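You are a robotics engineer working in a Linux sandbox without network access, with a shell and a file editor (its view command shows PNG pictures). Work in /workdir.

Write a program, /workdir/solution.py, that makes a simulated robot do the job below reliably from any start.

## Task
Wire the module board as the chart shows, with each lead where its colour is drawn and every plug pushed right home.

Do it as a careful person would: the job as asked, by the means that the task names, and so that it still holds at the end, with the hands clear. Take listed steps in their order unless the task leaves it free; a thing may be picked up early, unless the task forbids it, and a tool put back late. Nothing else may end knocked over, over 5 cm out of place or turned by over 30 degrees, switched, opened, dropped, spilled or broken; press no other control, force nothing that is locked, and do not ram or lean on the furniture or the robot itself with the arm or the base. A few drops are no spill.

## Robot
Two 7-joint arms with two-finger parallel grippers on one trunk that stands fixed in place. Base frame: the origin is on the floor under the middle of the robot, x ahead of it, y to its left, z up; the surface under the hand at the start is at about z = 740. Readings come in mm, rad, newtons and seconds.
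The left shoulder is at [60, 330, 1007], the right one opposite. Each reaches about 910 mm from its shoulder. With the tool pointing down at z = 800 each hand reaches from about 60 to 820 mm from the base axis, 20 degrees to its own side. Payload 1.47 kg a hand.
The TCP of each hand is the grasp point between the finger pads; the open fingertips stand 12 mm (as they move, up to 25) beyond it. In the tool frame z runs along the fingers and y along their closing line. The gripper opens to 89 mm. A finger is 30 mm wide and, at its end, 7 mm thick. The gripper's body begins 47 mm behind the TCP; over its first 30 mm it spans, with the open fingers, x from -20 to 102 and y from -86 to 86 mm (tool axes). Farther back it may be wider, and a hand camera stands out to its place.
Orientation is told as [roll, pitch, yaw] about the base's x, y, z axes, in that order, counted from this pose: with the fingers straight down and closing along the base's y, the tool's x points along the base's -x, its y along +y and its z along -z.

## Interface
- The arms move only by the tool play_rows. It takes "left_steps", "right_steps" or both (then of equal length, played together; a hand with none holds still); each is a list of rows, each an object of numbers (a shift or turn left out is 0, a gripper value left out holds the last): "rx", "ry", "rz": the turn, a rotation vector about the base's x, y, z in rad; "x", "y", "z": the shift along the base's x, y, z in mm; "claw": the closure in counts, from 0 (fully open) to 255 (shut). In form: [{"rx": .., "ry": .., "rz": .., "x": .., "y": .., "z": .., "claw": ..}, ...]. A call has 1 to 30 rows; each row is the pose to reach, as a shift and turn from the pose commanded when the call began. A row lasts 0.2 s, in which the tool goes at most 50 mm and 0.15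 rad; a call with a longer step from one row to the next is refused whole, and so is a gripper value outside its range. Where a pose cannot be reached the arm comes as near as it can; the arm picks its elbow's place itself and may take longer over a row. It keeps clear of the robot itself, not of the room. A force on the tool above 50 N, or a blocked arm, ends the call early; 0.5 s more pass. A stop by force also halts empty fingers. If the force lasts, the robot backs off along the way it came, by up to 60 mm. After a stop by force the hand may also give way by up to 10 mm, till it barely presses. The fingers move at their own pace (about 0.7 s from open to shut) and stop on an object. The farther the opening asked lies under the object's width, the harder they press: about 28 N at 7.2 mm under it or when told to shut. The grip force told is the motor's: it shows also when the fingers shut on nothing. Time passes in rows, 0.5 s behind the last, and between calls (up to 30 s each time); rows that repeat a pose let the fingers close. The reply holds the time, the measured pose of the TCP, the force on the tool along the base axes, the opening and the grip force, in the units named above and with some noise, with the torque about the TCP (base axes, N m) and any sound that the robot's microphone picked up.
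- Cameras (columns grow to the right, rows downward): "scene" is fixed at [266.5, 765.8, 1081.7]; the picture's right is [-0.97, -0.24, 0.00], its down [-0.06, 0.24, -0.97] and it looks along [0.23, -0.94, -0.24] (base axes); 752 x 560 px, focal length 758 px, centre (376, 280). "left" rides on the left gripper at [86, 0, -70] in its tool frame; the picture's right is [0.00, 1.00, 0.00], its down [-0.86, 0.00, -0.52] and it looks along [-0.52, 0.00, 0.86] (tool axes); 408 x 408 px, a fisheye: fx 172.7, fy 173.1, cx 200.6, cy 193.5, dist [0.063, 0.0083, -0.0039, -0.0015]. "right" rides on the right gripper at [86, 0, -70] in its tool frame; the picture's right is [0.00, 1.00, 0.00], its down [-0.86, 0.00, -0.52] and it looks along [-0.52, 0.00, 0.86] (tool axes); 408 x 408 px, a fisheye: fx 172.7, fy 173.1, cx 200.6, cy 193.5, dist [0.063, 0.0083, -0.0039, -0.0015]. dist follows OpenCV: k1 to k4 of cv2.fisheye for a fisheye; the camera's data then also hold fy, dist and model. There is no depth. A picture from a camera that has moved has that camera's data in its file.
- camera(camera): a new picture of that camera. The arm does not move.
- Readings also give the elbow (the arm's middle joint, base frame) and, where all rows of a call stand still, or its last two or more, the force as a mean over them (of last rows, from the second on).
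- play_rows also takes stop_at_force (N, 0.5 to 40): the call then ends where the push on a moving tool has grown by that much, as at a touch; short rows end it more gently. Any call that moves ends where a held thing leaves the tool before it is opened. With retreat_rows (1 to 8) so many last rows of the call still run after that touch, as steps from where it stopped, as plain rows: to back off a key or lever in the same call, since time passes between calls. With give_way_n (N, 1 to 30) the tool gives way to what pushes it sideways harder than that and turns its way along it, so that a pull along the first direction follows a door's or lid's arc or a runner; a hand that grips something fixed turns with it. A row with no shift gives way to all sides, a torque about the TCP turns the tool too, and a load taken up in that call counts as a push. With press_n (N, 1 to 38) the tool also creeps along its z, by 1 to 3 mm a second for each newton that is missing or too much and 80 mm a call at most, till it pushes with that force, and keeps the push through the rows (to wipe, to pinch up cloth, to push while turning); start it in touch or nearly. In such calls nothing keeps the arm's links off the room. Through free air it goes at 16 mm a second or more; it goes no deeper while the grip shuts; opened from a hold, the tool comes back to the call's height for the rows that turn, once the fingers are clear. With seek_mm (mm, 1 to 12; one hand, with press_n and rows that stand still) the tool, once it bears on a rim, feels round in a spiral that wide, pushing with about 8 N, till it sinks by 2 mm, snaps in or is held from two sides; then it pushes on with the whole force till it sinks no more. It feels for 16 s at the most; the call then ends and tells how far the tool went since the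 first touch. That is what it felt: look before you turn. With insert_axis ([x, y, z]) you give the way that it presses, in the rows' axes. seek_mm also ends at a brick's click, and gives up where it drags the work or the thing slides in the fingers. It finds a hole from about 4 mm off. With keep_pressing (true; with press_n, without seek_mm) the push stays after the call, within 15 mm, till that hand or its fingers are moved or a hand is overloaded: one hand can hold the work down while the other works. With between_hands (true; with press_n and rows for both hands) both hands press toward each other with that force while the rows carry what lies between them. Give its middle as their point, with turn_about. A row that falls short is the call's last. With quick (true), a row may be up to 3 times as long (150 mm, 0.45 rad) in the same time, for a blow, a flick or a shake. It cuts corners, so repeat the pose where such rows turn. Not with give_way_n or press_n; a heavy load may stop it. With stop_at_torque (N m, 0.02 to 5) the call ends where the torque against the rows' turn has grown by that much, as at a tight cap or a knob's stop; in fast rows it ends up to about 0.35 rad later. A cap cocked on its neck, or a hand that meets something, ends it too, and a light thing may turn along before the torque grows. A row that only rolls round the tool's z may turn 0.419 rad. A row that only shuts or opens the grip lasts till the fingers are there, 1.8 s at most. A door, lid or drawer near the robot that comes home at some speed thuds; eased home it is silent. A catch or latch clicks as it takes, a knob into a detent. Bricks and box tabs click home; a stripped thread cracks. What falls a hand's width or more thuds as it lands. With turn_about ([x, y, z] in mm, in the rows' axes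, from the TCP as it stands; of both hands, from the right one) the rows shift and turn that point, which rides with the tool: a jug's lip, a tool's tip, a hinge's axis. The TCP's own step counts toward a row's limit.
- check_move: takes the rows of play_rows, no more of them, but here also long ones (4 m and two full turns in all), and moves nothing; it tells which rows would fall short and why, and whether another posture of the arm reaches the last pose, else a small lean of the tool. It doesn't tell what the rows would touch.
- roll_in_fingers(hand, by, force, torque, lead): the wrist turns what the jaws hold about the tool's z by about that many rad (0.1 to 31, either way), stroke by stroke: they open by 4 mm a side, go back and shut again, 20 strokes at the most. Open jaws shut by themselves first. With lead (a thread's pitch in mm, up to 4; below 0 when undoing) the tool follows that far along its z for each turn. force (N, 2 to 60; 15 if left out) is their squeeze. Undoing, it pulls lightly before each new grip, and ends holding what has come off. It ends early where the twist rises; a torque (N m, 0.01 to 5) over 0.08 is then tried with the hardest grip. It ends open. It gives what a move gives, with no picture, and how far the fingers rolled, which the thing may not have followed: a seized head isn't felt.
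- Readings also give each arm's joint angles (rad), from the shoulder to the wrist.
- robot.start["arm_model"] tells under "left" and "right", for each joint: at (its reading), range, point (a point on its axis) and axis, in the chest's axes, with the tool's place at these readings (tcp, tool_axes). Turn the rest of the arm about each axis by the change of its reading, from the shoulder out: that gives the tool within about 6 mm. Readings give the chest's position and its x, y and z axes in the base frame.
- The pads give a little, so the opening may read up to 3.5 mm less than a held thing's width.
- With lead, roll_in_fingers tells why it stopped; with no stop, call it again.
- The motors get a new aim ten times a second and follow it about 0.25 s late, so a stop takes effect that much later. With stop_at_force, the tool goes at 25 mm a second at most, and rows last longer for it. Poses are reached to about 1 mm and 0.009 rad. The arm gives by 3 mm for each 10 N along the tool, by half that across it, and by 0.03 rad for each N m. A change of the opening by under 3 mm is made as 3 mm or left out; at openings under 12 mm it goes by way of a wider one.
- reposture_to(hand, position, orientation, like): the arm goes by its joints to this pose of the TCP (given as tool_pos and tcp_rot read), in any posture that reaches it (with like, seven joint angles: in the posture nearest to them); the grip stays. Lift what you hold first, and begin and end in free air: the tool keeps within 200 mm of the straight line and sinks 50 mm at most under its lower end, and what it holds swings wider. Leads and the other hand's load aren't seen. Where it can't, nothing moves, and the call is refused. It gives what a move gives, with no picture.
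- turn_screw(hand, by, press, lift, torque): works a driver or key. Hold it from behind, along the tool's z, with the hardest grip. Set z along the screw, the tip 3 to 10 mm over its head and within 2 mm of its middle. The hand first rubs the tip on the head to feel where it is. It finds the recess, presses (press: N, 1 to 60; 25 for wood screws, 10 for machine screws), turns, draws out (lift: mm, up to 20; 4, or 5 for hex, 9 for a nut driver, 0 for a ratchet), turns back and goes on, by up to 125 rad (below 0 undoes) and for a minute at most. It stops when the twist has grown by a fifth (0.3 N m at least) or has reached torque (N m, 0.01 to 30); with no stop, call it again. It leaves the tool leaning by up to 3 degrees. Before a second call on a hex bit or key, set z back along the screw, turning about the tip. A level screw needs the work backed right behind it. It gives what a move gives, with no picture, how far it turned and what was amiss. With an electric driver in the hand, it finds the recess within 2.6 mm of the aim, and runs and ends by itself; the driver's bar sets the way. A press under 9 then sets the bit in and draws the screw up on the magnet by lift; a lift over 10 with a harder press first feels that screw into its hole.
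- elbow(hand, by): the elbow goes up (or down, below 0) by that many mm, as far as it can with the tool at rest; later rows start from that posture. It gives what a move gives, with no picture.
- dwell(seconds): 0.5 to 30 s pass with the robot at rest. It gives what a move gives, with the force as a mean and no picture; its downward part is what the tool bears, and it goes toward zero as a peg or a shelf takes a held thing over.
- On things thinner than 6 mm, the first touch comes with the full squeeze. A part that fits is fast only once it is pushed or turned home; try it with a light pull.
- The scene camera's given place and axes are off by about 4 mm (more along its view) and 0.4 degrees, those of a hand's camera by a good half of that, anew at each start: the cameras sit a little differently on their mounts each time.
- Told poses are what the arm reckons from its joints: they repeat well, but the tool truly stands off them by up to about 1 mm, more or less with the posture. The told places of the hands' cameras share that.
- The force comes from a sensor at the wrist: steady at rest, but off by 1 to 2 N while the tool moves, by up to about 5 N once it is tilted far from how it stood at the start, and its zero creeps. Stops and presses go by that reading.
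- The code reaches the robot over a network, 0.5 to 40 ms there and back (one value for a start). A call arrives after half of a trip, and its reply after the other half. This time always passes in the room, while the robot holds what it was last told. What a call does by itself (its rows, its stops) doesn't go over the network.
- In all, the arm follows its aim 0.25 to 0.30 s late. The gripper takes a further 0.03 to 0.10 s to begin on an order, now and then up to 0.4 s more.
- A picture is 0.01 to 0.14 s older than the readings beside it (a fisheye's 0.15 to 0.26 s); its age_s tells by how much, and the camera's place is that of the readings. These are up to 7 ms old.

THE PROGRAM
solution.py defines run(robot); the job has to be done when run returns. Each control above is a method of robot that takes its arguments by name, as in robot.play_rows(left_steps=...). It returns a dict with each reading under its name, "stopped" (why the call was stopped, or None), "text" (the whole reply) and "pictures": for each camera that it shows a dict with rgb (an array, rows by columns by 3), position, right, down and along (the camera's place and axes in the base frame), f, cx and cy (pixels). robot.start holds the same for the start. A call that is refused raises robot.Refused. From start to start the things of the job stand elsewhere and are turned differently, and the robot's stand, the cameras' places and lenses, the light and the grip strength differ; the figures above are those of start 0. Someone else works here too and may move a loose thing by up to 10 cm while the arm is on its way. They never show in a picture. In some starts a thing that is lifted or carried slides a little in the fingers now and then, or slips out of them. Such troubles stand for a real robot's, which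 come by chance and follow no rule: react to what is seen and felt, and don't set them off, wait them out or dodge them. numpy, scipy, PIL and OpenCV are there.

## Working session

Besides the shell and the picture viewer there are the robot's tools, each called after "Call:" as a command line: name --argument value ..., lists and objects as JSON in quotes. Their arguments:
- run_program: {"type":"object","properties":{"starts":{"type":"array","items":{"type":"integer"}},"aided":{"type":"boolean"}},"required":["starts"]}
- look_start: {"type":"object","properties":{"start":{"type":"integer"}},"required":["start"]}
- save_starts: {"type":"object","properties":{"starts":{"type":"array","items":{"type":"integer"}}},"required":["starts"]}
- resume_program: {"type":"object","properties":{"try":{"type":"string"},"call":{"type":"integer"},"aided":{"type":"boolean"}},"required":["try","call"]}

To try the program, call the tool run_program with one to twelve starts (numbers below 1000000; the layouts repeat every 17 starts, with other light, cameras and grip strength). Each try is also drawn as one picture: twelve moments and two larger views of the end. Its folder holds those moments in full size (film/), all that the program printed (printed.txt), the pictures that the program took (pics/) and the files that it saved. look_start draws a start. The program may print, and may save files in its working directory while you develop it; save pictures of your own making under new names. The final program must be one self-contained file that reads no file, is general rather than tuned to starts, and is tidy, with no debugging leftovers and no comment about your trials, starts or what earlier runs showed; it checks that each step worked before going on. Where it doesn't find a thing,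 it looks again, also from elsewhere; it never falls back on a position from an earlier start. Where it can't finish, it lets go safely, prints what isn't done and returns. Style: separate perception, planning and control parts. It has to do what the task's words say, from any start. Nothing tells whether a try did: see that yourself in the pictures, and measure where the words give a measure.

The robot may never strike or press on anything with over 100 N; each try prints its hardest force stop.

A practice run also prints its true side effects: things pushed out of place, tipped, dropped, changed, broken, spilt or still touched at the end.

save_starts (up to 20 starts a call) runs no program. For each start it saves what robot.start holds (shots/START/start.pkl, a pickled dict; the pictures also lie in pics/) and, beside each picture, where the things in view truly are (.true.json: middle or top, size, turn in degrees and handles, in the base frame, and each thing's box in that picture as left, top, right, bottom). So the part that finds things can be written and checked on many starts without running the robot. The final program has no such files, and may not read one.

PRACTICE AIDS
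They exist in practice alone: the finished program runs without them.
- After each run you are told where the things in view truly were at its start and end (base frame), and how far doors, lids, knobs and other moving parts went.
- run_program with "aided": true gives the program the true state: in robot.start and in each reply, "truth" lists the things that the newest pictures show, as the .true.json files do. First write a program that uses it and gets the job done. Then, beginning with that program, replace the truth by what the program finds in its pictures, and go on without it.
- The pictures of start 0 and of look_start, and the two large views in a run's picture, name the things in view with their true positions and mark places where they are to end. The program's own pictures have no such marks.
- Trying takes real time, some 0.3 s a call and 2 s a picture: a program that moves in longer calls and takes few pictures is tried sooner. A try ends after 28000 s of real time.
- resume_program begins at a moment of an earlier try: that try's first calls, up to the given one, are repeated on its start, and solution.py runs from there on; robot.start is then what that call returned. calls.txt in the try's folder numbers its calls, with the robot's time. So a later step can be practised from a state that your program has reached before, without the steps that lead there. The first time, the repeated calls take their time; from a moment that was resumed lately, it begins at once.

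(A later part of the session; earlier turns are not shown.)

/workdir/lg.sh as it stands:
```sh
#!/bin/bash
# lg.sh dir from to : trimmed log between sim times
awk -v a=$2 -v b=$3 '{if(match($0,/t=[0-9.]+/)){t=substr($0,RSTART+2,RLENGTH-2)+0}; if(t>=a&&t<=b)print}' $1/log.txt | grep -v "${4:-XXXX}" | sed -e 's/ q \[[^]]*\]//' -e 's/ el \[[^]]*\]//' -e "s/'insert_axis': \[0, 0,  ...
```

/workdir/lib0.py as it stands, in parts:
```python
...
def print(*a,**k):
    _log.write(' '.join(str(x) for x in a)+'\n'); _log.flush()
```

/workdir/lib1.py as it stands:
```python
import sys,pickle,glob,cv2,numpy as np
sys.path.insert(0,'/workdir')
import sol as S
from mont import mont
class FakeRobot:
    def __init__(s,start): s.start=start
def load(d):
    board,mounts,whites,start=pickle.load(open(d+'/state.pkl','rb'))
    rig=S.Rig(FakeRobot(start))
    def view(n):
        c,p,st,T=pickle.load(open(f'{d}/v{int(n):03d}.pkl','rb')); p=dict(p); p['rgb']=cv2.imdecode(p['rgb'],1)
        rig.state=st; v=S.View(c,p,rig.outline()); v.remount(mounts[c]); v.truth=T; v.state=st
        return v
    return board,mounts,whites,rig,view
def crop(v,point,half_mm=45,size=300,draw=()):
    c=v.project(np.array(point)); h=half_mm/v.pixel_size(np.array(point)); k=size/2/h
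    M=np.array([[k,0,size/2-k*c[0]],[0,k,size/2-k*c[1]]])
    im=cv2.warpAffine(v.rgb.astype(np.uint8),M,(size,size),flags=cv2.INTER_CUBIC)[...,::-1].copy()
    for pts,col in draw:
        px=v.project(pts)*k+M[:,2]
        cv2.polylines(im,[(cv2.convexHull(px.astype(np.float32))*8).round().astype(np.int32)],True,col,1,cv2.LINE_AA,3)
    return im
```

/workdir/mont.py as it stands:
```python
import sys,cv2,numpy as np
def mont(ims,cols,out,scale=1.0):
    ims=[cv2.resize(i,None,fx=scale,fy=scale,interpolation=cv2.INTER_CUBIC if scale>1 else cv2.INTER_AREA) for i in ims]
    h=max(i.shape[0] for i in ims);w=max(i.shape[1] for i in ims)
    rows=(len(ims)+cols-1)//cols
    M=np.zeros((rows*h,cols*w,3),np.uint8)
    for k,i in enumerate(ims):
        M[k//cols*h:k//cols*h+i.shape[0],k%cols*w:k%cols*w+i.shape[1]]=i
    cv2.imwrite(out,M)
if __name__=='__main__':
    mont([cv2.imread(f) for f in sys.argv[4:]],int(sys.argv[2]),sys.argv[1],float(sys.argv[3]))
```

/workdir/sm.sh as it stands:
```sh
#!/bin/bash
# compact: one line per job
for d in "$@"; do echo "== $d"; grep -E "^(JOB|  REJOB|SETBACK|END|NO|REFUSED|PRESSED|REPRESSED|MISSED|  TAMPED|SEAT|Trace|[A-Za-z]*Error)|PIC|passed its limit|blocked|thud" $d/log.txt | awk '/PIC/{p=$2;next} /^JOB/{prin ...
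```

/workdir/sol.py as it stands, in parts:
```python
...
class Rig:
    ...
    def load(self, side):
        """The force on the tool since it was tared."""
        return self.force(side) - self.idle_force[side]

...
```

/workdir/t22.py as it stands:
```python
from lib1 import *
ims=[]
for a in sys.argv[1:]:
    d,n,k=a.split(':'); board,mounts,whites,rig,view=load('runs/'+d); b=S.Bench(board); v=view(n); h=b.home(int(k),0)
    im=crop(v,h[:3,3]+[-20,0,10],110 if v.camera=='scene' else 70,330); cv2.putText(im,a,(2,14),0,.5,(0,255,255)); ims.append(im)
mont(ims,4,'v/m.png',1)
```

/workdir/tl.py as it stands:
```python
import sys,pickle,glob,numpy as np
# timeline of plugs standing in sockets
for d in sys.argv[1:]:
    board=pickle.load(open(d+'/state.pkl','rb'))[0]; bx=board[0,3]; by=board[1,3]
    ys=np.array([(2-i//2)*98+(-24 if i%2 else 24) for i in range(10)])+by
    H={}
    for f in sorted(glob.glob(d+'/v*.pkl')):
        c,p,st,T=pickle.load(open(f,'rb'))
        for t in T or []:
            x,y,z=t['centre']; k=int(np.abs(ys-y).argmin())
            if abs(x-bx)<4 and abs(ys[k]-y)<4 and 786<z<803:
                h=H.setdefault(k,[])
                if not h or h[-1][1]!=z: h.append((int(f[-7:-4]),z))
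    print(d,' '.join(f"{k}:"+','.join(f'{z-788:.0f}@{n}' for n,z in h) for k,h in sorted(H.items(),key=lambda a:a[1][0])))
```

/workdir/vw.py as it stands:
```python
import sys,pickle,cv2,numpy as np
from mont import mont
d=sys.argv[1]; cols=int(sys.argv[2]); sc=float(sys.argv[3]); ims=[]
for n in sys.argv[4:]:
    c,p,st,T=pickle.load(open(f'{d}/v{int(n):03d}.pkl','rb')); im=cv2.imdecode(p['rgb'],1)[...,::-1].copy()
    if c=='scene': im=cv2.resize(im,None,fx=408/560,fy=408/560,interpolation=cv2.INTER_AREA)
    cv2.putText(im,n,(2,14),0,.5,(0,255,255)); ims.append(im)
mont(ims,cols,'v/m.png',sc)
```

Call:
run_program --starts '[23,27,30,33,25,28,29,17]' --aided true

```text
start 23: the program ran to its end; ended at 1158 s after 767 calls; force stops 0; side effects: none; picture: runs/036_start23/film.png
truly, at the start (base frame, mm): red lead middle [371.0, 322.0, 743.0]; red plug middle [474.0, 331.0, 747.0], turned -98.0 degrees; red plug middle [467.0, 285.0, 747.0], turned -98.0 degrees; yellow lead middle [384.0, -25.0, 745.0]; yellow plug middle [480.0, 20.0, 747.0], turned -77.0 degrees; yellow plug middle [484.0, -25.0, 747.0], turned -76.0 degrees; green lead middle [401.0, -92.0, 744.0]; green plug middle [501.0, -112.0, 747.0], turned -114.0 degrees; green plug middle [484.0, -155.0, 747.0], turned -116.0 degrees; black lead middle [378.0, 212.0, 743.0]; black plug middle [481.0, 214.0, 747.0], turned -102.0 degrees; black plug middle [472.0, 169.0, 747.0], turned -102.0 degrees; blue lead middle [409.0, 73.0, 743.0]; blue plug middle [501.0, 120.0, 747.0], turned -76.0 degrees; blue plug middle [512.0, 76.0, 747.0], turned -76.0 degrees; wiring chart middle [828.0, -11.0, 873.0], turned -96.0 degrees
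truly, at the end (base frame, mm): red lead middle [633.0, 274.0, 879.0]; red plug middle [602.0, 222.0, 788.0], turned 105.0 degrees; red plug middle [602.0, 320.0, 788.0], turned 60.0 degrees; yellow lead middle [610.0, 169.0, 831.0]; yellow plug middle [602.0, 124.0, 788.0], turned 104.0 degrees; yellow plug middle [602.0, 271.0, 790.0], turned 24.0 degrees; green lead middle [594.0, -7.0, 806.0]; green plug middle [602.0, -72.0, 788.0], turned 75.0 degrees; green plug middle [602.0, 76.0, 788.0], turned -2.0 degrees; black lead middle [653.0, -66.0, 847.0]; black plug middle [602.0, -22.0, 788.0], turned -90.0 degrees; black plug middle [602.0, -120.0, 788.0], turned 91.0 degrees; blue lead middle [600.0, 76.0, 812.0]; blue plug middle [602.0, 174.0, 789.0], turned 89.0 degrees; blue plug middle [602.0, 26.0, 788.0], turned 91.0 degrees; spacer pillar middle [397.0, 625.0, 762.0], turned -90.0 degrees
The board is wired, with every plug home.

start 27: the program ran to its end; ended at 856 s after 590 calls; force stops 0; side effects: none; picture: runs/036_start27/film.png
truly, at the start (base frame, mm): red lead middle [473.0, 167.0, 743.0]; red plug middle [573.0, 144.0, 747.0], turned -115.0 degrees; red plug middle [554.0, 103.0, 747.0], turned -115.0 degrees; yellow lead middle [476.0, -155.0, 743.0]; yellow plug middle [576.0, -180.0, 747.0], turned -116.0 degrees; yellow plug middle [556.0, -219.0, 747.0], turned -117.0 degrees; green lead middle [456.0, -314.0, 743.0]; green plug middle [557.0, -296.0, 747.0], turned -93.0 degrees; green plug middle [555.0, -342.0, 747.0], turned -93.0 degrees; black lead middle [478.0, -18.0, 743.0]; black plug middle [565.0, 36.0, 747.0], turned -70.0 degrees; black plug middle [581.0, -7.0, 747.0], turned -72.0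 degrees; blue lead middle [505.0, -57.0, 745.0]; blue plug middle [613.0, -66.0, 747.0], turned -102.0 degrees; blue plug middle [588.0, -111.0, 747.0], turned -108.0 degrees
truly, at the end (base frame, mm): red lead middle [744.0, 74.0, 870.0]; red plug middle [702.0, 22.0, 788.0], turned 91.0 degrees; red plug middle [702.0, 120.0, 788.0], turned 92.0 degrees; yellow lead middle [707.0, -9.0, 812.0]; yellow plug middle [702.0, -76.0, 788.0], turned 91.0 degrees; yellow plug middle [702.0, 72.0, 788.0], turned 91.0 degrees; green lead middle [740.0, -196.0, 865.0]; green plug middle [702.0, -272.0, 788.0], turned 90.0 degrees; green plug middle [702.0, -124.0, 788.0], turned 89.0 degrees; black lead middle [741.0, -274.0, 871.0]; black plug middle [702.0, -320.0, 788.0], turned 90.0 degrees; black plug middle [702.0, -222.0, 788.0], turned 74.0 degrees; blue lead middle [730.0, -100.0, 858.0]; blue plug middle [702.0, -26.0, 788.0], turned 90.0 degrees; blue plug middle [702.0, -174.0, 788.0], turned 90.0 degrees; spacer pillar middle [497.0, 425.0, 762.0], turned -90.0 degrees
The board is wired, with every plug home.

start 30: the program ran to its end; ended at 911 s after 625 calls; force stops 0; side effects: none; picture: runs/036_start30/film.png
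truly, at the start (base frame, mm): red lead middle [513.0, 314.0, 743.0]; red plug middle [611.0, 281.0, 747.0], turned -122.0 degrees; red plug middle [586.0, 241.0, 747.0], turned -122.0 degrees; yellow lead middle [490.0, -92.0, 745.0]; yellow plug middle [568.0, -31.0, 747.0], turned -64.0 degrees; yellow plug middle [587.0, -56.0, 747.0], turned -60.0 degrees; green lead middle [502.0, -133.0, 743.0]; green plug middle [608.0, -120.0, 747.0], turned -94.0 degrees; green plug middle [596.0, -165.0, 747.0], turned -93.0 degrees; black lead middle [494.0, 122.0, 743.0]; black plug middle [580.0, 178.0, 747.0], turned -70.0 degrees; black plug middle [596.0, 135.0, 747.0], turned -70.0 degrees; blue lead middle [468.0, 38.0, 743.0]; blue plug middle [562.0, 80.0, 747.0], turned -79.0 degrees; blue plug middle [571.0, 35.0, 747.0], turned -79.0 degrees
truly, at the end (base frame, mm): red lead middle [748.0, 226.0, 855.0]; red plug middle [702.0, 270.0, 788.0], turned 180.0 degrees; red plug middle [702.0, 172.0, 788.0], turned 122.0 degrees; yellow lead middle [719.0, 133.0, 833.0]; yellow plug middle [702.0, 74.0, 788.0], turned 90.0 degrees; yellow plug middle [702.0, 222.0, 788.0], turned 105.0 degrees; green lead middle [747.0, -47.0, 859.0]; green plug middle [702.0, -122.0, 788.0], turned 90.0 degrees; green plug middle [702.0, 26.0, 788.0], turned 90.0 degrees; black lead middle [739.0, -126.0, 873.0]; black plug middle [702.0, -170.0, 788.0], turned 91.0 degrees; black plug middle [702.0, -72.0, 788.0], turned 76.0 degrees; blue lead middle [702.0, 69.0, 815.0]; blue plug middle [702.0, 124.0, 788.0], turned 91.0 degrees; blue plug middle [702.0, -24.0, 788.0], turned 2.0 degrees; spacer pillar middle [497.0, 575.0, 762.0], turned -90.0 degrees
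The board is wired, with every plug home.

start 33: the program ran to its end; ended at 936 s after 625 calls; force stops 0; side effects: none; picture: runs/036_start33/film.png
truly, at the start (base frame, mm): red lead middle [407.0, 269.0, 743.0]; red plug middle [507.0, 295.0, 747.0], turned -88.0 degrees; red plug middle [508.0, 249.0, 747.0], turned -88.0 degrees; yellow lead middle [417.0, -66.0, 757.0]; yellow plug middle [514.0, -37.0, 748.0], turned -161.0 degrees; yellow plug middle [516.0, -68.0, 747.0], turned -22.0 degrees; green lead middle [468.0, -166.0, 743.0]; green plug middle [568.0, -146.0, 747.0], turned -92.0 degrees; green plug middle [567.0, -192.0, 747.0], turned -92.0 degrees; black lead middle [463.0, 116.0, 743.0]; black plug middle [544.0, 179.0, 747.0], turned -65.0 degrees; black plug middle [563.0, 138.0, 747.0], turned -65.0 degrees; blue lead middle [415.0, 19.0, 743.0]; blue plug middle [505.0, 76.0, 747.0], turned -66.0 degrees; blue plug middle [512.0, 32.0, 747.0], turned -67.0 degrees; spacer pillar middle [447.0, 575.0, 762.0], turned -90.0 degrees
truly, at the end (base frame, mm): red lead middle [693.0, 213.0, 869.0]; red plug middle [652.0, 172.0, 788.0], turned 75.0 degrees; red plug middle [652.0, 270.0, 788.0], turned 75.0 degrees; yellow lead middle [667.0, 129.0, 830.0]; yellow plug middle [652.0, 74.0, 788.0], turned 90.0 degrees; yellow plug middle [652.0, 222.0, 788.0], turned -16.0 degrees; green lead middle [699.0, -46.0, 855.0]; green plug middle [652.0, -122.0, 788.0], turned 89.0 degrees; green plug middle [652.0, 26.0, 788.0], turned 90.0 degrees; black lead middle [701.0, -113.0, 850.0]; black plug middle [652.0, -170.0, 788.0], turned -166.0 degrees; black plug middle [652.0, -72.0, 788.0], turned 75.0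 degrees; blue lead middle [651.0, 70.0, 813.0]; blue plug middle [652.0, 124.0, 788.0], turned 90.0 degrees; blue plug middle [652.0, -24.0, 788.0], turned 2.0 degrees; spacer pillar middle [447.0, 575.0, 762.0], turned -90.0 degrees
The board is wired, with every plug home.

start 25: the program ran to its end; ended at 1129 s after 764 calls; force stops 0; side effects: none; picture: runs/036_start25/film.png
truly, at the start (base frame, mm): red lead middle [447.0, 304.0, 743.0]; red plug middle [543.0, 341.0, 747.0], turned -82.0 degrees; red plug middle [549.0, 295.0, 747.0], turned -82.0 degrees; yellow lead middle [403.0, 31.0, 757.0]; yellow plug middle [504.0, 18.0, 747.0], turned -165.0 degrees; yellow plug middle [491.0, -13.0, 748.0], turned -28.0 degrees; green lead middle [435.0, -85.0, 743.0]; green plug middle [537.0, -92.0, 747.0], turned -105.0 degrees; green plug middle [525.0, -135.0, 747.0], turned -107.0 degrees; black lead middle [422.0, 234.0, 743.0]; black plug middle [523.0, 255.0, 747.0], turned -91.0 degrees; black plug middle [521.0, 209.0, 747.0], turned -91.0 degrees; blue lead middle [432.0, 98.0, 743.0]; blue plug middle [529.0, 133.0, 747.0], turned -83.0 degrees; blue plug middle [535.0, 87.0, 747.0], turned -83.0 degrees; spacer pillar middle [447.0, 625.0, 762.0], turned -90.0 degrees
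truly, at the end (base frame, mm): red lead middle [705.0, 271.0, 850.0]; red plug middle [652.0, 222.0, 788.0], turned 166.0 degrees; red plug middle [652.0, 320.0, 788.0], turned 90.0 degrees; yellow lead middle [653.0, 191.0, 827.0]; yellow plug middle [652.0, 271.0, 788.0], turned -75.0 degrees; yellow plug middle [652.0, 124.0, 788.0], turned 92.0 degrees; green lead middle [645.0, -14.0, 807.0]; green plug middle [652.0, 75.0, 788.0], turned -166.0 degrees; green plug middle [652.0, -72.0, 788.0], turned 90.0 degrees; black lead middle [686.0, -60.0, 817.0]; black plug middle [652.0, -120.0, 788.0], turned -90.0 degrees; black plug middle [652.0, -22.0, 788.0], turned 90.0 degrees; blue lead middle [672.0, 100.0, 865.0]; blue plug middle [652.0, 174.0, 788.0], turned 90.0 degrees; blue plug middle [652.0, 26.0, 788.0], turned 91.0 degrees
The board is wired, with every plug home.

start 28: the program ran to its end; ended at 2102 s after 1399 calls; force stops 1, the hardest at 50 N; side effects: none; picture: runs/036_start28/film.png
truly, at the start (base frame, mm): red lead middle [533.0, 303.0, 743.0]; red plug middle [636.0, 294.0, 747.0], turned -108.0 degrees; red plug middle [622.0, 250.0, 747.0], turned -108.0 degrees; yellow lead middle [521.0, -61.0, 743.0]; yellow plug middle [625.0, -66.0, 747.0], turned -108.0 degrees; yellow plug middle [611.0, -111.0, 747.0], turned -105.0 degrees; green lead middle [471.0, -215.0, 743.0]; green plug middle [558.0, -160.0, 747.0], turned -71.0 degrees; green plug middle [573.0, -203.0, 747.0], turned -71.0 degrees; black lead middle [517.0, 140.0, 743.0]; black plug middle [618.0, 124.0, 747.0], turned -112.0 degrees; black plug middle [601.0, 81.0, 747.0], turned -112.0 degrees; blue lead middle [521.0,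 4.0, 743.0]; blue plug middle [619.0, 33.0, 747.0], turned -85.0 degrees; blue plug middle [624.0, -12.0, 747.0], turned -90.0 degrees; spacer pillar middle [497.0, 525.0, 762.0], turned -90.0 degrees
truly, at the end (base frame, mm): red lead middle [754.0, 172.0, 815.0]; red plug middle [702.0, 220.0, 788.0], turned 179.0 degrees; red plug middle [702.0, 122.0, 788.0], turned 106.0 degrees; yellow lead middle [719.0, 89.0, 815.0]; yellow plug middle [702.0, 24.0, 788.0], turned 89.0 degrees; yellow plug middle [702.0, 172.0, 788.0], turned 13.0 degrees; green lead middle [672.0, -107.0, 817.0]; green plug middle [702.0, -24.0, 789.0], turned 176.0 degrees; green plug middle [702.0, -172.0, 788.0], turned 73.0 degrees; black lead middle [718.0, -160.0, 816.0]; black plug middle [702.0, -220.0, 788.0], turned 180.0 degrees; black plug middle [702.0, -122.0, 788.0], turned 105.0 degrees; blue lead middle [685.0, -29.0, 842.0]; blue plug middle [702.0, -75.0, 788.0], turned -176.0 degrees; blue plug middle [702.0, 73.0, 789.0], turned -11.0 degrees; spacer pillar middle [497.0, 525.0, 762.0], turned -90.0 degrees
The board is wired, with every plug home.

start 29: the program ran to its end; ended at 1166 s after 743 calls; force stops 0; side effects: none; picture: runs/036_start29/film.png
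truly, at the start (base frame, mm): red lead middle [382.0, 250.0, 743.0]; red plug middle [485.0, 264.0, 747.0], turned -95.0 degrees; red plug middle [480.0, 218.0, 747.0], turned -95.0 degrees; yellow lead middle [377.0, -121.0, 743.0]; yellow plug middle [476.0, -89.0, 747.0], turned -85.0 degrees; yellow plug middle [480.0, -135.0, 747.0], turned -85.0 degrees; green lead middle [351.0, -239.0, 743.0]; green plug middle [440.0, -188.0, 747.0], turned -73.0 degrees; green plug middle [453.0, -232.0, 747.0], turned -73.0 degrees; black lead middle [359.0, 38.0, 744.0]; black plug middle [431.0, 111.0, 747.0], turned -59.0 degrees; black plug middle [455.0, 72.0, 747.0], turned -58.0 degrees; blue lead middle [393.0, 8.0, 744.0]; blue plug middle [501.0, -3.0, 747.0], turned -107.0 degrees; blue plug middle [474.0, -47.0, 747.0], turned -107.0 degrees; spacer pillar middle [397.0, 525.0, 762.0], turned -90.0 degrees
truly, at the end (base frame, mm): red lead middle [653.0, 169.0, 810.0]; red plug middle [602.0, 122.0, 788.0], turned -165.0 degrees; red plug middle [602.0, 220.0, 788.0], turned 75.0 degrees; yellow lead middle [632.0, 99.0, 874.0]; yellow plug middle [602.0, 24.0, 788.0], turned 90.0 degrees; yellow plug middle [602.0, 172.0, 788.0], turned 90.0 degrees; green lead middle [625.0, -103.0, 871.0]; green plug middle [602.0, -24.0, 788.0], turned 74.0 degrees; green plug middle [602.0, -172.0, 788.0], turned 2.0 degrees; black lead middle [630.0, -170.0, 868.0]; black plug middle [602.0, -122.0, 788.0], turned 106.0 degrees; black plug middle [602.0, -220.0, 788.0], turned 75.0 degrees; blue lead middle [628.0, 6.0, 867.0]; blue plug middle [602.0, 74.0, 788.0], turned 180.0 degrees; blue plug middle [602.0, -74.0, 788.0], turned 121.0 degrees; spacer pillar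 middle [397.0, 525.0, 762.0], turned -90.0 degrees
The board is wired, with every plug home.

start 17: the program ran to its end; ended at 943 s after 623 calls; force stops 0; side effects: none; picture: runs/036_start17/film.png
truly, at the start (base frame, mm): red lead middle [431.0, 213.0, 743.0]; red plug middle [535.0, 213.0, 747.0], turned -103.0 degrees; red plug middle [524.0, 168.0, 747.0], turned -103.0 degrees; yellow lead middle [456.0, -147.0, 743.0]; yellow plug middle [559.0, -138.0, 747.0], turned -98.0 degrees; yellow plug middle [553.0, -184.0, 747.0], turned -98.0 degrees; green lead middle [430.0, -316.0, 743.0]; green plug middle [500.0, -241.0, 747.0], turned -56.0 degrees; green plug middle [526.0, -279.0, 747.0], turned -56.0 degrees; black lead middle [425.0, 76.0, 743.0]; black plug middle [521.0, 112.0, 747.0], turned -83.0 degrees; black plug middle [527.0, 66.0, 747.0], turned -83.0 degrees; blue lead middle [463.0, -2.0, 743.0]; blue plug middle [565.0, 8.0, 747.0], turned -97.0 degrees; blue plug middle [559.0, -37.0, 747.0], turned -97.0 degrees
truly, at the end (base frame, mm): red lead middle [692.0, 116.0, 871.0]; red plug middle [652.0, 72.0, 788.0], turned 91.0 degrees; red plug middle [652.0, 170.0, 788.0], turned 76.0 degrees; yellow lead middle [653.0, 24.0, 816.0]; yellow plug middle [652.0, 122.0, 788.0], turned 179.0 degrees; yellow plug middle [652.0, -26.0, 788.0], turned 89.0 degrees; green lead middle [644.0, -166.0, 809.0]; green plug middle [652.0, -74.0, 788.0], turned -170.0 degrees; green plug middle [652.0, -222.0, 788.0], turned 91.0 degrees; black lead middle [665.0, -218.0, 810.0]; black plug middle [652.0, -270.0, 788.0], turned 91.0 degrees; black plug middle [652.0, -172.0, 788.0], turned 90.0 degrees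; blue lead middle [673.0, -50.0, 861.0]; blue plug middle [652.0, 24.0, 788.0], turned 90.0 degrees; blue plug middle [652.0, -124.0, 788.0], turned 90.0 degrees; wiring chart middle [875.0, -161.0, 873.0], turned -92.0 degrees
The board is wired, with every plug home.
```

```bash
cd /workdir; W=900 ./sm.sh runs/036_start* | grep -v "|OK T[-0-9.]* [0-9.]* T[-0-9.]* [0-9.]*$"; python3 tl.py runs/036_start23 runs/036_start28;  grep -A1 -h "^PRESSED" runs/036_start23/log.txt >/dev/null; W=900 ./sm.sh runs/036_start23 | grep -- "-> [13] "
```

```text
== runs/036_start17

#44 t=543 black [-125 118 -29] h7 p-0 r L30 -> 7 f1 turn-187 c4.8 |OK T2.9 9.9 T3.1 9.9 |NO: CURE T-0.0 9.9 T-0.1 10.4
#63 t=864 red [-124 78 -26] h-162 p13 l L30 -> 2 f1 turn-18 c0.8 |OK T0.5 9.9 T0.2 10.4 |NO WAY right [400 -340 1100] 2 |END real=1030

== runs/036_start23

#14 t=75 blue [-90 -24 -29] h14 p-0 l L30 -> 6 f-0 turn166 c3.5 |OK T1.2 9.9 T1.4 9.9 |NO: CURE T0.2 9.9 T0.1 9.9
#23 t=240 blue [-58 -102 -18] h155 p37 l L30 -> 3 f-15 turn10 c2.6 |NO: EDGES 19.5 True |NO: EDGES 18.9 False |OK T0.3 9.9 T0.5 9.9 |NO WAY left [357 145 874] 0
#28 t=323 green [-101 -212 -29] h-24 p-0 r L30 -> 8 f-15 turn-171 c4.0 |OK T2.4 10.9 T2.6 9.9 |NO: CURE T0.2 9.9 T0.2 9.9
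#47 t=625 yellow [-55 -44 -17] h-145 p37 l L30 d0 a-1 r0 o22 -> 1 f30 turn-5 c5.4 |OK T0.3 9.3 T0.8 10.2 T-0.4 18.9 T0.4 10.9 |NO: SNAG [-6 -1 3] |NO: SNAG [-14 -8 6]
#59 t=807 black [-59 -198 -24] h-148 p21 r L30 d0 a-1 r0 o22 -> 7 f-15 turn-47 c4.3 |NO: EDGES 19.5 True |NO: EDGES 18.9 False |OK T2.5 9.9 T2.8 9.9 |NO: CURE T0.2 9.9 T-0.2 10.2
#73 t=1055 red [-107 247 -25] h167 p16 l L30 -> 0 f-30 turn-17 c2.0 |OK T-0.0 9.9 T0.2 9.9 |NO WAY left [482 271 809] 2 S3:1/0.56 |END real=1245

== runs/036_start25

#14 t=72 green [-128 -235 -29] h-17 p-0 r L30 -> 8 f0 turn-163 c4.2 |OK T2.6 9.9 T2.4 10.7 |NO: CURE T0.1 10.4 T0.1 8.7
#38 t=455 black [-132 109 -29] h-2 p-0 l L30 -> 7 f0 turn182 c5.1 |PRESSED False True [-0.6 -0.2 0.5] T1.8 9.9 T2.0 10.4 |NO: CURE T0.1 9.9 T-0.3 10.4
#64 t=875 yellow
#70 t=922 yellow
#81 t=1037 yellow [-54 114 -21] h131 p28 l L30 d0 a-1 r-20 o22 -> 1 f15 turn53 c5.0 |OK T0.0 9.9 T0.2 9.6 |END real=1250

== runs/036_start27

#59 t=763 black [-102 -214 -26] h180 p20 r L30 -> 9 f0 turn0 c0.4 |OK T0.3 9.9 T0.4 9.9 |END real=838

== runs/036_start28

#24 t=236 blue [-84 33 -29] h5 p-0 l L30 -> 3 f-0 turn174 c3.5 |OK T1.2 10.1 T0.3 10.4 T0.3 8.7
#29 t=332 blue [-98 55 -23] h-153 p21 r L30 -> 6 f-0 turn-27 c2.4 |OK T0.1 8.4 T4.1 7.2 T4.5 7.2 T9.4 6.8 T8.1 7.6 |NO: CURE T-0.0 10.4 T-0.1 10.4 |NO: SNAG [-66 0 53]
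#48 t=657 black [-103 81 -29] h-22 p-0 r L22 -> 7 f15 turn-143 c5.2 |PRESSED False True [-1.3 -0.7 0.1] T3.3 9.1 T2.8 10.8 |NO: CURE T-0.0 10.1 T0.1 10.1
#66 t=966 yellow
#75 t=1084 yellow [-112 16 -25] h-164 p23 l L30 -> 1 f-0 turn-16 c1.7 |NO: EDGES 19.2 True |NO: EDGES 19.6 True |OK T-0.1 9.7 T0.2 9.7 S3:1/0.42 S5:1/0.45 T6.5 10.1 T5.5 10.4 |NO: CURE |NO PLUG in 3 3.6 |REPRESSED 3 False False
#92 t=1292 blue [10 66 23] h27 p75 l L30 d5 a-2 r-10 o30 -> 3 f-0 turn17 c1.4 |MISSED [0.3 -0.6 0.1] 29.6 |SB is not between the fingers
#103 t=1340 blue [13 68 14] h96 p22 l L22 d5 a-2 r0 o22 -> 3 f-0 turn84 c4.6 |MISSED [0.5 1.5 3 ] 52.8 |SB is not between the fingers
#114 t=1389 blue [8 72 12] h102 p22 l L30 d5 a-2 r-21 o30 -> 3 f-0 turn69 c6.1 |MISSED [-0.7 3 3.1] 60.0 |SB is not between the fingers
#125 t=1434 blue [12 75 12] h105 p21 l L10 d0 a-1 r-21 o30 -> None f-0 [-125 75 -24] turn66 c3.0 |MISSED [2.8 -1.1 -1.2] 61.6 |SB is not between the fingers
#136 t=1479 blue [-0 -74 12] h180 p90 r L30 d5 a-8 r0 o26 -> 6 f15 turn15 c1.0 |SB did not come out of its socket
#140 t=1511 blue [-39 -44 -10] h168 p63 l L22 -> 3 f-0 turn12 c2.6 |OK T0.5 10.1 T0.1 10.1 T-9.2 10.1 T-9.1 10.1 |REPRESSED 6 False False S6:0/0.0 |NO WAY right [533 175 890] 0 |NO WAY right [533 175 890] 0 |NO WAY right [533 175 890] 0
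#159 t=1729 blue
#163 t=1764 blue [-109 64 -26] h-163 p5 l L22 -> 6 f-0 turn-17 c2.2 |MISSED [0.4 -0.5 1.3] 30.0 |SB is not between the fingers
#167 t=1786 blue [-92 116 -29] h177 p-0 l L14 -> 6 f-0 turn3 c3.8 |FORCESTOP t=1797.9 rows2 |OK T9.4 8.0 T7.1 10.1 |NO: CURE T5.6 10.1 T5.9 10.4 |NO: CURE T7.7 10.4 T4.3 8.7 |NO: CURE T7.4 8.0 T-0.0 10.8 T0.1 10.8 |END real=2608

== runs/036_start29

#21 t=164 blue
#40 t=445 green [-164 -189 -29] h17 p-0 r L22 -> 8 f-15 turn149 c7.4 |SB is held back |NO WAY right [358 -132 875] 1 |NO WAY right [358 -132 875] 2
#44 t=492 green [-163 -189 -29] h16 p-0 r L22 -> 8 f-15 turn149 c9.9 |SB is held back |NO WAY right [358 -132 875] 1 |NO WAY right [358 -132 875] 2
#70 t=863 green [-162 -189 -29] h15 p-0 r L22 -> 5 f-15 turn150 c7.4 |OK T0.0 9.9 T-0.3 9.9 |NO WAY right [433 116 890] 0 |NO WAY right [433 116 890] 0
#82 t=968 green [-100 -81 -24] h-176 p19 l L30 -> 8 f0 turn-4 c1.5 |OK T0.3 9.9 T0.1 10.5 T-0.0 10.5 T0.2 9.2 |REPRESSED 3 True True T0.0 9.9 T0.0 9.9 |REPRESSED 6 True True T-0.1 10.5 T0.0 8.8 |REPRESSED 7 True True T-0.1 9.5 T-0.3 9.5 |REPRESSED 9 True True |END real=1125

== runs/036_start30

#39 t=460 green [-91 -178 -24] h-146 p20 r L30 -> 5 f0 turn-33 c1.5 |NO: EDGES 19.6 True |OK T5.3 6.1 T-0.0 10.1 T-0.0 10.4
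#56 t=712 yellow
#65 t=824 yellow [-81 32 -21] h-163 p30 l L30 -> 1 f15 turn-1 c1.3 |OK T0.2 10.4 T0.1 10.4 |END real=964

== runs/036_start33

#56 t=731 yellow
#65 t=844 yellow [-118 120 -23] h142 p25 l L30 -> 1 f-15 turn23 c1.4 |OK T-0.1 9.9 T-0.0 9.9 |END real=934

runs/036_start23 6:0@22 3:1@27 8:0@36 5:0@41 4:0@46 1:2@51 9:0@56 7:0@67 2:0@72 0:0@77
runs/036_start28 8:0@18 5:0@23,1@37 3:1@28,0@144,1@170 6:0@37 2:0@42 0:0@47 7:0@56 9:0@63 4:0@74 1:0@79
#23 t=240 blue [-58 -102 -18] h155 p37 l L30 -> 3 f-15 turn10 c2.6 |NO: EDGES 19.5 True |NO: EDGES 18.9 False |OK T0.3 9.9 T0.5 9.9 |NO WAY left [357 145 874] 0
#47 t=625 yellow [-55 -44 -17] h-145 p37 l L30 d0 a-1 r0 o22 -> 1 f30 turn-5 c5.4 |OK T0.3 9.3 T0.8 10.2 T-0.4 18.9 T0.4 10.9 |NO: SNAG [-6 -1 3] |NO: SNAG [-14 -8 6]
```

```bash
cd /workdir; ./lg.sh runs/036_start23 655 735 "SURVEY\|CLOSE\|swing" | head -70; python3 - <<'E'
import pickle
for n in (50,51,52,53,56,60,77,78,79,80):
    c,p,st,T=pickle.load(open(f'/workdir/runs/036_start23/v{n:03d}.pkl','rb'))
    print(n,c,[(t['centre'],t.get('tilt'),t.get('size')) for t in T if t['name']=='yellow plug'])
E
python3 t22.py 036_start23:50:1 036_start23:51:1 036_start23:52:1 036_start23:78:1
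```

```text
 t=655.8 l rows4 [581.4 260.1 821.8] F [-0.7 0.1 -0.4] g14.1 {'stop_at_force': 6} 
 t=659.2 l rows7 [581.6 259.8 809.9] F [-1.32 0.16 5.58] g14.1 {'press_n': 12.0, 'seek_mm': 6} went [-1.5, -0.6, -6.4]|STOP sank
 t=660.4 l rows3 [582. 259.4 810.] F [-5.29 2.94 2.68] g14.1 
 t=661.5 l rows3 [581.3 260.3 810.3] F [3.06 -2.75 -1.35] g14.1 
 t=662.7 l rows3 [581.6 259.8 810.4] F [-0.17 -0.24 -0.13] g14.1 
 t=663.9 l rows3 [582.5 260.1 810.6] F [-5.22 0.89 8.02] g14.1 
 t=665.0 l rows3 [582.2 260.4 810.1] F [-5.58 0.64 12.93] g14.1 
 t=666.2 l rows3 [582.2 260.6 808.1] F [-4.27 0.84 13.98] g14.1 
 t=667.3 l rows3 [582.1 260.3 805.5] F [-4.71 0.37 15.42] g14.1 heard: snap
 t=668.9 l rows5 [582. 260.3 805.5] F [-1.83 0.65 2.95] g14.1 
PRESSED True True [0.8 0.3 1.6]
 t=670.0 l rows2 [581.8 260.1 803.9] F [-0.87 0.35 0.4] g19.8 
 t=672.2 l rows2 [588.3 265. 830.7] F [-1.4 0.4 -3.4] g19.5 {'stop_at_force': 6} STOP force
 t=673.6 l rows2 [588.8 264.5 831.2] F [-1.1 -0.25 -0.47] g9.3 STOP the held thing left the tool
 t=674.8 l rows8 [588.7 264.3 831.3] F [-1.3 -0.2 0.5] g9.3 {'stop_at_force': 4.0} STOP force
 TAMPED 0.3 9.3
 t=676.0 l rows2 [588.6 264.6 830.1] F [-1.36 0.36 -1.93] g19.8 
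 t=677.3 l rows1 [589.7 265.4 835.] F [-2.2 0.4 -7.] g19.8 {'stop_at_force': 6} STOP force
 t=678.4 l rows2 [589.9 264.2 834.9] F [-1.58 -0.23 -5.66] g9.9 
 t=680.4 l rows11 [590.5 264.7 831.8] F [-1. -0.1 -0.1] g10.2 {'stop_at_force': 4.0} STOP force
 TAMPED 0.8 10.2
 t=681.6 l rows2 [590. 264.7 831.3] F [-1.02 0. -0.67] g20.5 
 t=682.8 l rows1 [589.7 265.8 834.7] F [-2.1 0.4 -4.8] g19.8 {'stop_at_force': 6} STOP force
 t=684.0 l rows2 [590.5 265.4 834.7] F [-1.68 -0.36 -4.43] g10.2 
 t=686.6 l rows11 [590.3 265.7 830.6] F [-0.9 0.1 -0.5] g18.9 {'stop_at_force': 9.0} STOP force
 TAMPED -0.4 18.9
 t=687.7 l rows2 [589.9 265.7 830.6] F [-1.29 0.46 -1.29] g24.3 
 t=689.0 l rows1 [589.8 265.4 834.1] F [-2.3 0.8 -5.5] g24.3 {'stop_at_force': 6} STOP force
 t=690.2 l rows2 [590.9 265.1 834.4] F [-1.77 -0.14 -4.76] g10.2 
 t=692.5 l rows11 [590.8 264.6 831.4] F [-0.7 -0.2 0.] g10.9 {'stop_at_force': 9.0} STOP force
 TAMPED 0.4 10.9
 t=693.7 l rows2 [590.5 265. 830.6] F [-1.36 0.85 -1.52] g29.4 
 t=694.9 l rows4 [585.2 263.4 834.2] F [-1.2 1.3 -3.5] g29.4 {'stop_at_force': 3.5} STOP force
NO: SNAG [-6. -1. 3.]
 t=696.0 l rows1 [583.6 261.3 835.5] F [-1.4 1.9 -4.2] g29.4 {'stop_at_force': 3.5} STOP force
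 t=697.2 l rows2 [584.2 260.4 836.6] F [-0.65 0.61 -3.8] g9.3 
 t=698.5 l rows4 [576.4 256.9 837.] F [0.7 1.3 -4.8] g9.3 {'stop_at_force': 3.5} STOP force
NO: SNAG [-14. -8. 6.]
 t=699.5 l rows1 [575.7 256.2 838.3] F [0.8 0.5 -3.5] g9.3 {'stop_at_force': 3.5} STOP force
 t=700.7 l rows2 [576.3 257. 838.3] F [-0.16 1.26 -2.98] g22.1 
 t=704.5 l rows4 [574.9 181.4 864.] F [-0.5 0.5 -0.5] g22.1 {'stop_at_force': 3.5} 
 t=706.9 l rows2 [530.5 181.4 863.5] F [-0.6 0.2 -0.6] g22.1 {'stop_at_force': 3.5} 
 PIC 51 left
 PIC 52 scene
JOB t=716 black [-131. 70. -29.] h-12 p-0 l lean30 d0 a-1 r0 o30 -> 9 f-0 turn192 c6.0
 PIC 53 left
 REJOB t=729 black [-131. 70. -29.] h-12 p-0 l lean30 d0 a-1 r0 o30 -> 9 f-0 turn192 c6.0
 PIC 54 left
 REJOB t=733 black [-131. 70. -29.] h-12 p-0 l lean30 d0 a-1 r0 o30 -> 9 f-0 turn192 c6.0
50 left [([602.0, 124.0, 788.0], 1, [14.0, 14.0, 56.0]), ([601.0, 271.0, 818.0], 3, [14.0, 14.0, 56.0])]
51 left [([602.0, 124.0, 788.0], 1, [14.0, 14.0, 56.0]), ([602.0, 271.0, 790.0], 2, [14.0, 14.0, 56.0])]
52 scene [([602.0, 124.0, 788.0], 1, [14.0, 14.0, 56.0]), ([602.0, 271.0, 790.0], 2, [14.0, 14.0, 56.0])]
53 left [([602.0, 124.0, 788.0], 1, [14.0, 14.0, 56.0]), ([602.0, 271.0, 790.0], 2, [14.0, 14.0, 56.0])]
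56 left [([602.0, 124.0, 788.0], 1, [14.0, 14.0, 56.0]), ([602.0, 271.0, 790.0], 2, [14.0, 14.0, 56.0])]
60 right [([602.0, 124.0, 788.0], 1, [14.0, 14.0, 56.0]), ([602.0, 271.0, 790.0], 2, [14.0, 14.0, 56.0])]
77 left [([602.0, 124.0, 788.0], 1, [14.0, 14.0, 56.0]), ([602.0, 271.0, 790.0], 2, [14.0, 14.0, 56.0])]
78 scene [([602.0, 124.0, 788.0], 1, [14.0, 14.0, 56.0]), ([602.0, 271.0, 790.0], 2, [14.0, 14.0, 56.0])]
79 left [([602.0, 124.0, 788.0], 1, [14.0, 14.0, 56.0]), ([602.0, 271.0, 790.0], 2, [14.0, 14.0, 56.0])]
80 scene [([602.0, 124.0, 788.0], 1, [14.0, 14.0, 56.0]), ([602.0, 271.0, 790.0], 2, [14.0, 14.0, 56.0])]
```

View /workdir/v/m.png

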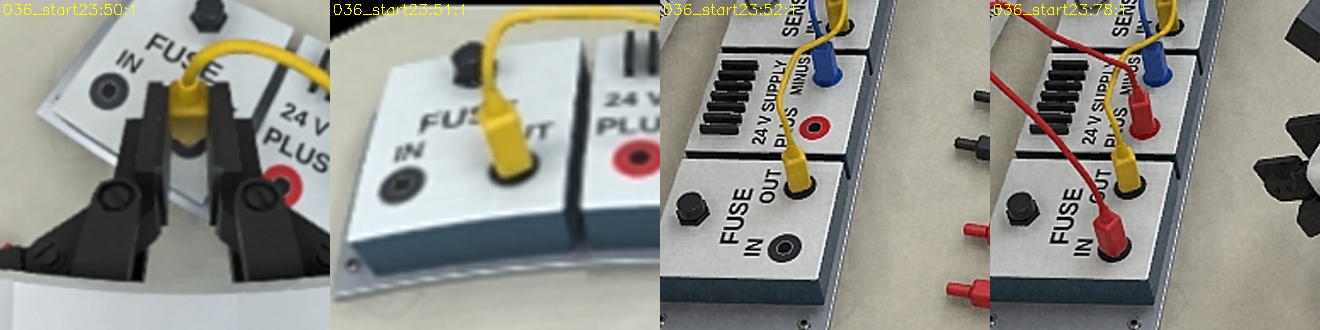

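```bash
cd /workdir; ./lg.sh runs/036_start28 1205 1275 "SURVEY\|CLOSE\|swing" | head -64; echo ....;  ./lg.sh runs/036_start28 1479 1511 "SURVEY\|CLOSE\|swing" | head -30; echo ....; ./lg.sh runs/036_start28 1790 1806 "SURVEY" | head -24
```

```text
 t=1206.6 l rows2 [630.2 73.8 838.1] F [1.82 -0.22 0.3] g25.6 
 t=1209.6 l rows3 [689.3 74.3 841.4] F [0.9 -0.3 0.6] g25.6 {'stop_at_force': 6} 
 t=1210.8 l rows2 [689.2 74.2 841.6] F [0.95 1.16 1.08] g10.1 
 t=1213.0 l rows16 [690.3 74.8 838.5] F [0.6 1.6 2.8] g10.1 {'stop_at_force': 4.0} STOP force
 TAMPED 6.5 10.1
 t=1214.2 l rows2 [690.7 74.2 837.8] F [1.17 0.08 1.92] g19.9 
 t=1215.0 l rows1 [689.3 73.1 840.6] F [1.6 0.1 0.8] g19.9 {'stop_at_force': 6} 
 t=1216.2 l rows2 [689.1 73.6 841.3] F [1.07 1.61 1.54] g10.4 
 t=1218.5 l rows16 [689.9 74.9 837.5] F [0.6 2. 3.4] g10.4 {'stop_at_force': 4.0} STOP force
 TAMPED 5.5 10.4
 t=1219.7 l rows2 [689.4 73.7 836.5] F [1.39 0.02 2.25] g26.4 
 t=1221.5 l rows6 [684.8 74.6 814.] F [1.5 1.1 5.2] g26.4 {'stop_at_force': 10} 
 t=1223.9 l rows2 [684.7 76.4 813.3] F [1.2 1.96 4.78] g15.6 
 t=1225.1 l rows3 [684.1 76.1 815.6] F [1.6 2.33 2.04] g15.2 
 t=1226.3 l rows3 [683.8 75.8 818.5] F [2.14 3.18 -0.17] g14.4 
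 t=1228.1 l rows3 [683.6 75.9 820.2] F [1.46 2.19 -4.36] g14.4 
 t=1229.7 l rows5 [683.8 75.5 821.] F [0.85 3.94 -1.69] g14.1 
 t=1231.4 l rows3 [683.4 72.2 835.8] F [2.3 -1. 3.5] g14.4 {'stop_at_force': 10} heard: pop
NO: CURE
 PIC 87 scene
 PIC 88 left
 t=1234.0 l rows1 [705.1 73.6 839.1] F [1.8 0. -0.2] g14.4 {'stop_at_force': 6} 
 t=1235.3 l rows9 [705.4 72.8 836.1] F [2.1 -0.1 0.3] g14.1 {'stop_at_force': 3} STOP force
 t=1236.5 l rows3 [705.4 72.8 836.1] F [1.95 -0.04 0.47] g14.1 
 t=1240.3 l rows16 [628.4 73.9 836.6] F [2.6 0.1 0.] g14.1 {'stop_at_force': 6} 
 t=1242.0 l rows2 [628.2 74.4 864.3] F [2.6 0.1 -0.3] g14.1 {'stop_at_force': 6} 
 t=1244.9 l rows3 [683.2 72.5 851.8] F [1.8 -0.1 -0.3] g14.1 {'stop_at_force': 6} 
 PIC 89 scene
 PIC 90 left
 t=1247.2 l rows1 [684.2 84.1 861.5] F [1.8 -0.4 -0.5] g14.1 {'stop_at_force': 3.5} 
 t=1250.6 l rows4 [684. 121. 908.] F [2. -2.1 0.] g15.2 {'stop_at_force': 3.5} STOP force
 t=1253.4 l rows3 [708.6 99.4 865.5] F [1.9 -0.3 0.] g15.2 {'stop_at_force': 3.5} 
 t=1255.7 l rows2 [683.8 74.2 840.7] F [1.8 0.1 0.] g15.2 {'stop_at_force': 3.5} 
 t=1257.1 l rows3 [684.3 74.1 835.8] F [1.6 -0.3 1.] g15.2 {'stop_at_force': 6} STOP force
 t=1258.3 l rows3 [693.1 74.8 836.2] F [1.76 0.08 0.59] g15.2 
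 t=1264.5 l rows28 [675. 77. 832.1] F [1.1 2.8 3.6] g14.1 {'press_n': 4, 'insert_axis': [0, 0, -1]} 
 t=1265.7 l rows3 [674.5 75.6 833.7] F [1.71 2.2 0.01] g14.1 
 t=1266.9 l rows3 [684.3 73.9 834.7] F [0.4 2.3 1.] g14.1 
 t=1272.6 l rows7 [679.7 77. 805.3] F [-0.02 1.32 6.29] g5.5 {'press_n': 12.0, 'seek_mm': 6} went [-5.8, 3.2, -28.9]|STOP sank
 t=1273.8 l rows3 [679.6 74.3 805.9] F [0.43 3.16 3.61] g5.5 
 t=1275.0 l rows3 [679.9 79.5 805.1] F [1.59 -1.13 3.39] g5.5 
....
JOB t=1479 blue [-0. -74. 12.] h180 p90 r lean30 d5 a-8 r0 o26 -> 6 f15 turn15 c1.0
 t=1489.4 r rows2 [643.3 -74.7 830.9] F [-0.64 -0.33 -0.64] g26.0 
 t=1490.2 r rows1 [661.9 -73.1 823.1] F [-0.7 0. -0.5] g26.4 
 t=1491.8 r rows5 [682.8 -75. 810.5] F [-1. -0.1 -0.6] g26.0 {'stop_at_force': 6} 
 AT [-0.5 -0.9 -0.8]
 t=1493.2 r rows2 [682.9 -74.9 810.7] F [-0.64 0.04 -0.25] g14.1 
 t=1494.4 r rows3 [683. -75.2 810.8] F [2.42 1.11 -5.55] g14.1 
 t=1495.6 r rows3 [682.8 -75.3 811.7] F [2.08 0.75 -8.53] g14.4 
 t=1496.8 r rows3 [684.3 -73.8 823.7] F [-2. -0.11 -1.54] g2.9 heard: pop
 t=1498.4 r rows5 [684.3 -73.5 823.4] F [-0.8 -0.53 -0.61] g2.9 
 t=1499.4 r rows2 [684.3 -73.9 832.7] F [-1. -0.6 -0.7] g2.9 {'stop_at_force': 10} 
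 t=1500.5 r rows2 [684.3 -73.9 832.8] F [-1.11 -0.54 -0.51] g30.0 
 t=1504.8 r rows4 [613.8 -72.5 888.] F [-0.5 -0.1 -0.9] g30.0 {'stop_at_force': 3.5} 
SETBACK the plug did not come out of its socket
 PIC 137 right
 PIC 138 scene
 PIC 139 right
 PIC 140 scene
JOB t=1511 blue [-41. -43. -10.] h177 p67 l lean30 d5 a-2 r0 o30 -> 3 f-0 turn3 c2.8
....
 REJOB t=1791 blue [-91. 116. -29.] h178 p-0 l lean14 d0 a-1 r0 o30 -> 6 f-0 turn2 c3.8
 t=1792.0 l swing [623. 115.6 815.3] F [1.6 -0.4 0.4] g30.0 dq0.01 
 PIC 169 left
CLOSE blue [-92. 116. -29.] h177 p-0 m0.81 err [1.6 0.5 0.3] tilt 90
 REJOB t=1793 blue [-92. 116. -29.] h177 p-0 l lean14 d0 a-1 r0 o30 -> 6 f-0 turn3 c3.8
 t=1794.3 l swing [623.1 115.7 815.5] F [1.3 -0.4 0.8] g30.0 dq0.01 
 t=1795.2 l rows1 [622.8 116.3 793.2] F [1.7 -0.2 1.1] g30.0 
 t=1796.8 l rows5 [623.3 115.6 771.4] F [2. -0.5 2.9] g30.0 {'stop_at_force': 6} 
 AT [0.2 -0.3 1.3]
 t=1797.9 l rows2 [624.6 115. 771.] F [1.84 0.68 10.81] g14.1 STOP the force on the tool passed its limit at 50 N (the readings are from after the stop)
 t=1800.2 l rows6 [622.8 116.3 815.9] F [1.2 -0.2 0.5] g14.1 {'stop_at_force': 8.0} 
 t=1804.2 l rows11 [540.3 116. 815.6] F [4.7 -0.8 0.9] g14.1 {'stop_at_force': 8.0} 
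 t=1805.7 l swing [554.1 69. 831.8] F [3.7 0.2 0.3] g14.1 dq0.02 
```

```bash
cd /workdir; ./lg.sh runs/036_start29 462 492 "SURVEY\|CLOSE" | head -30; python3 vw.py runs/036_start29 3 0.8 40 41 42 >/dev/null
```

```text
 t=465.3 r swing [430.6 -182.3 829.9] F [0.2 0.8 -0.1] g29.9 dq0.02 
 t=467.6 r swing [434.1 -179.5 834.] F [0.4 0.8 -0.2] g29.9 dq0.06 
 t=470.0 r swing [433. -183.4 829.8] F [0.5 0.9 -0.5] g29.9 dq0.04 
 t=472.3 r swing [425.8 -192.5 816.] F [0.6 1.1 -0.1] g29.9 dq0.01 
 t=473.3 r rows1 [426. -193. 795.5] F [0.7 0.6 -0.2] g29.9 
 t=475.1 r rows5 [425.4 -192.7 770.9] F [0.6 1. -0.1] g29.9 {'stop_at_force': 6} 
 AT [-0.4 0.1 0.1]
 t=476.5 r rows2 [425.4 -192.7 770.9] F [0.49 1.07 -0.01] g13.9 
 t=477.9 r rows6 [426.5 -192.9 788.3] F [0.3 0.8 -0.4] g13.9 {'stop_at_force': 8.0} right hand out of reach, approached as far as the arm can: row 3 (row 3: the arm can't take that pose from this post
 t=479.3 r rows3 [425.3 -192.7 774.9] F [0.5 0.9 -0.1] g13.9 {'stop_at_force': 4} 
 t=480.5 r rows2 [425.2 -192.5 774.9] F [0.52 0.87 -0.1] g29.9 
 t=481.6 r rows4 [420.9 -193.8 787.9] F [0.5 0.8 -0.1] g29.9 {'stop_at_force': 3.5} right hand out of reach, approached as far as the arm can: row 1 (row 1: the arm can't take that pose from this post
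SETBACK the plug is held back
NO WAY right [358. -132. 875.] 1
NO WAY right [358. -132. 875.] 2
 t=483.9 r swing [446.5 -207.7 821.6] F [0.5 1.1 -0.2] g29.9 dq0.08 
 t=486.1 r swing [447.6 -207.7 858.2] F [0.9 1.2 0.2] g29.9 dq0.06 
 t=488.3 r swing [416.9 -184.6 875.2] F [0.4 1.3 0.] g29.9 dq0.12 
 t=490.4 r swing [358.1 -132.4 875.] F [0.5 1.2 0.] g29.9 dq0.01 
 PIC 43 right
 PIC 44 scene
JOB t=492 green [-174. -182. -2.] h-144 p43 r lean36 d5 a-2 r0 o30 -> 8 f15 turn-21 c5.2
```

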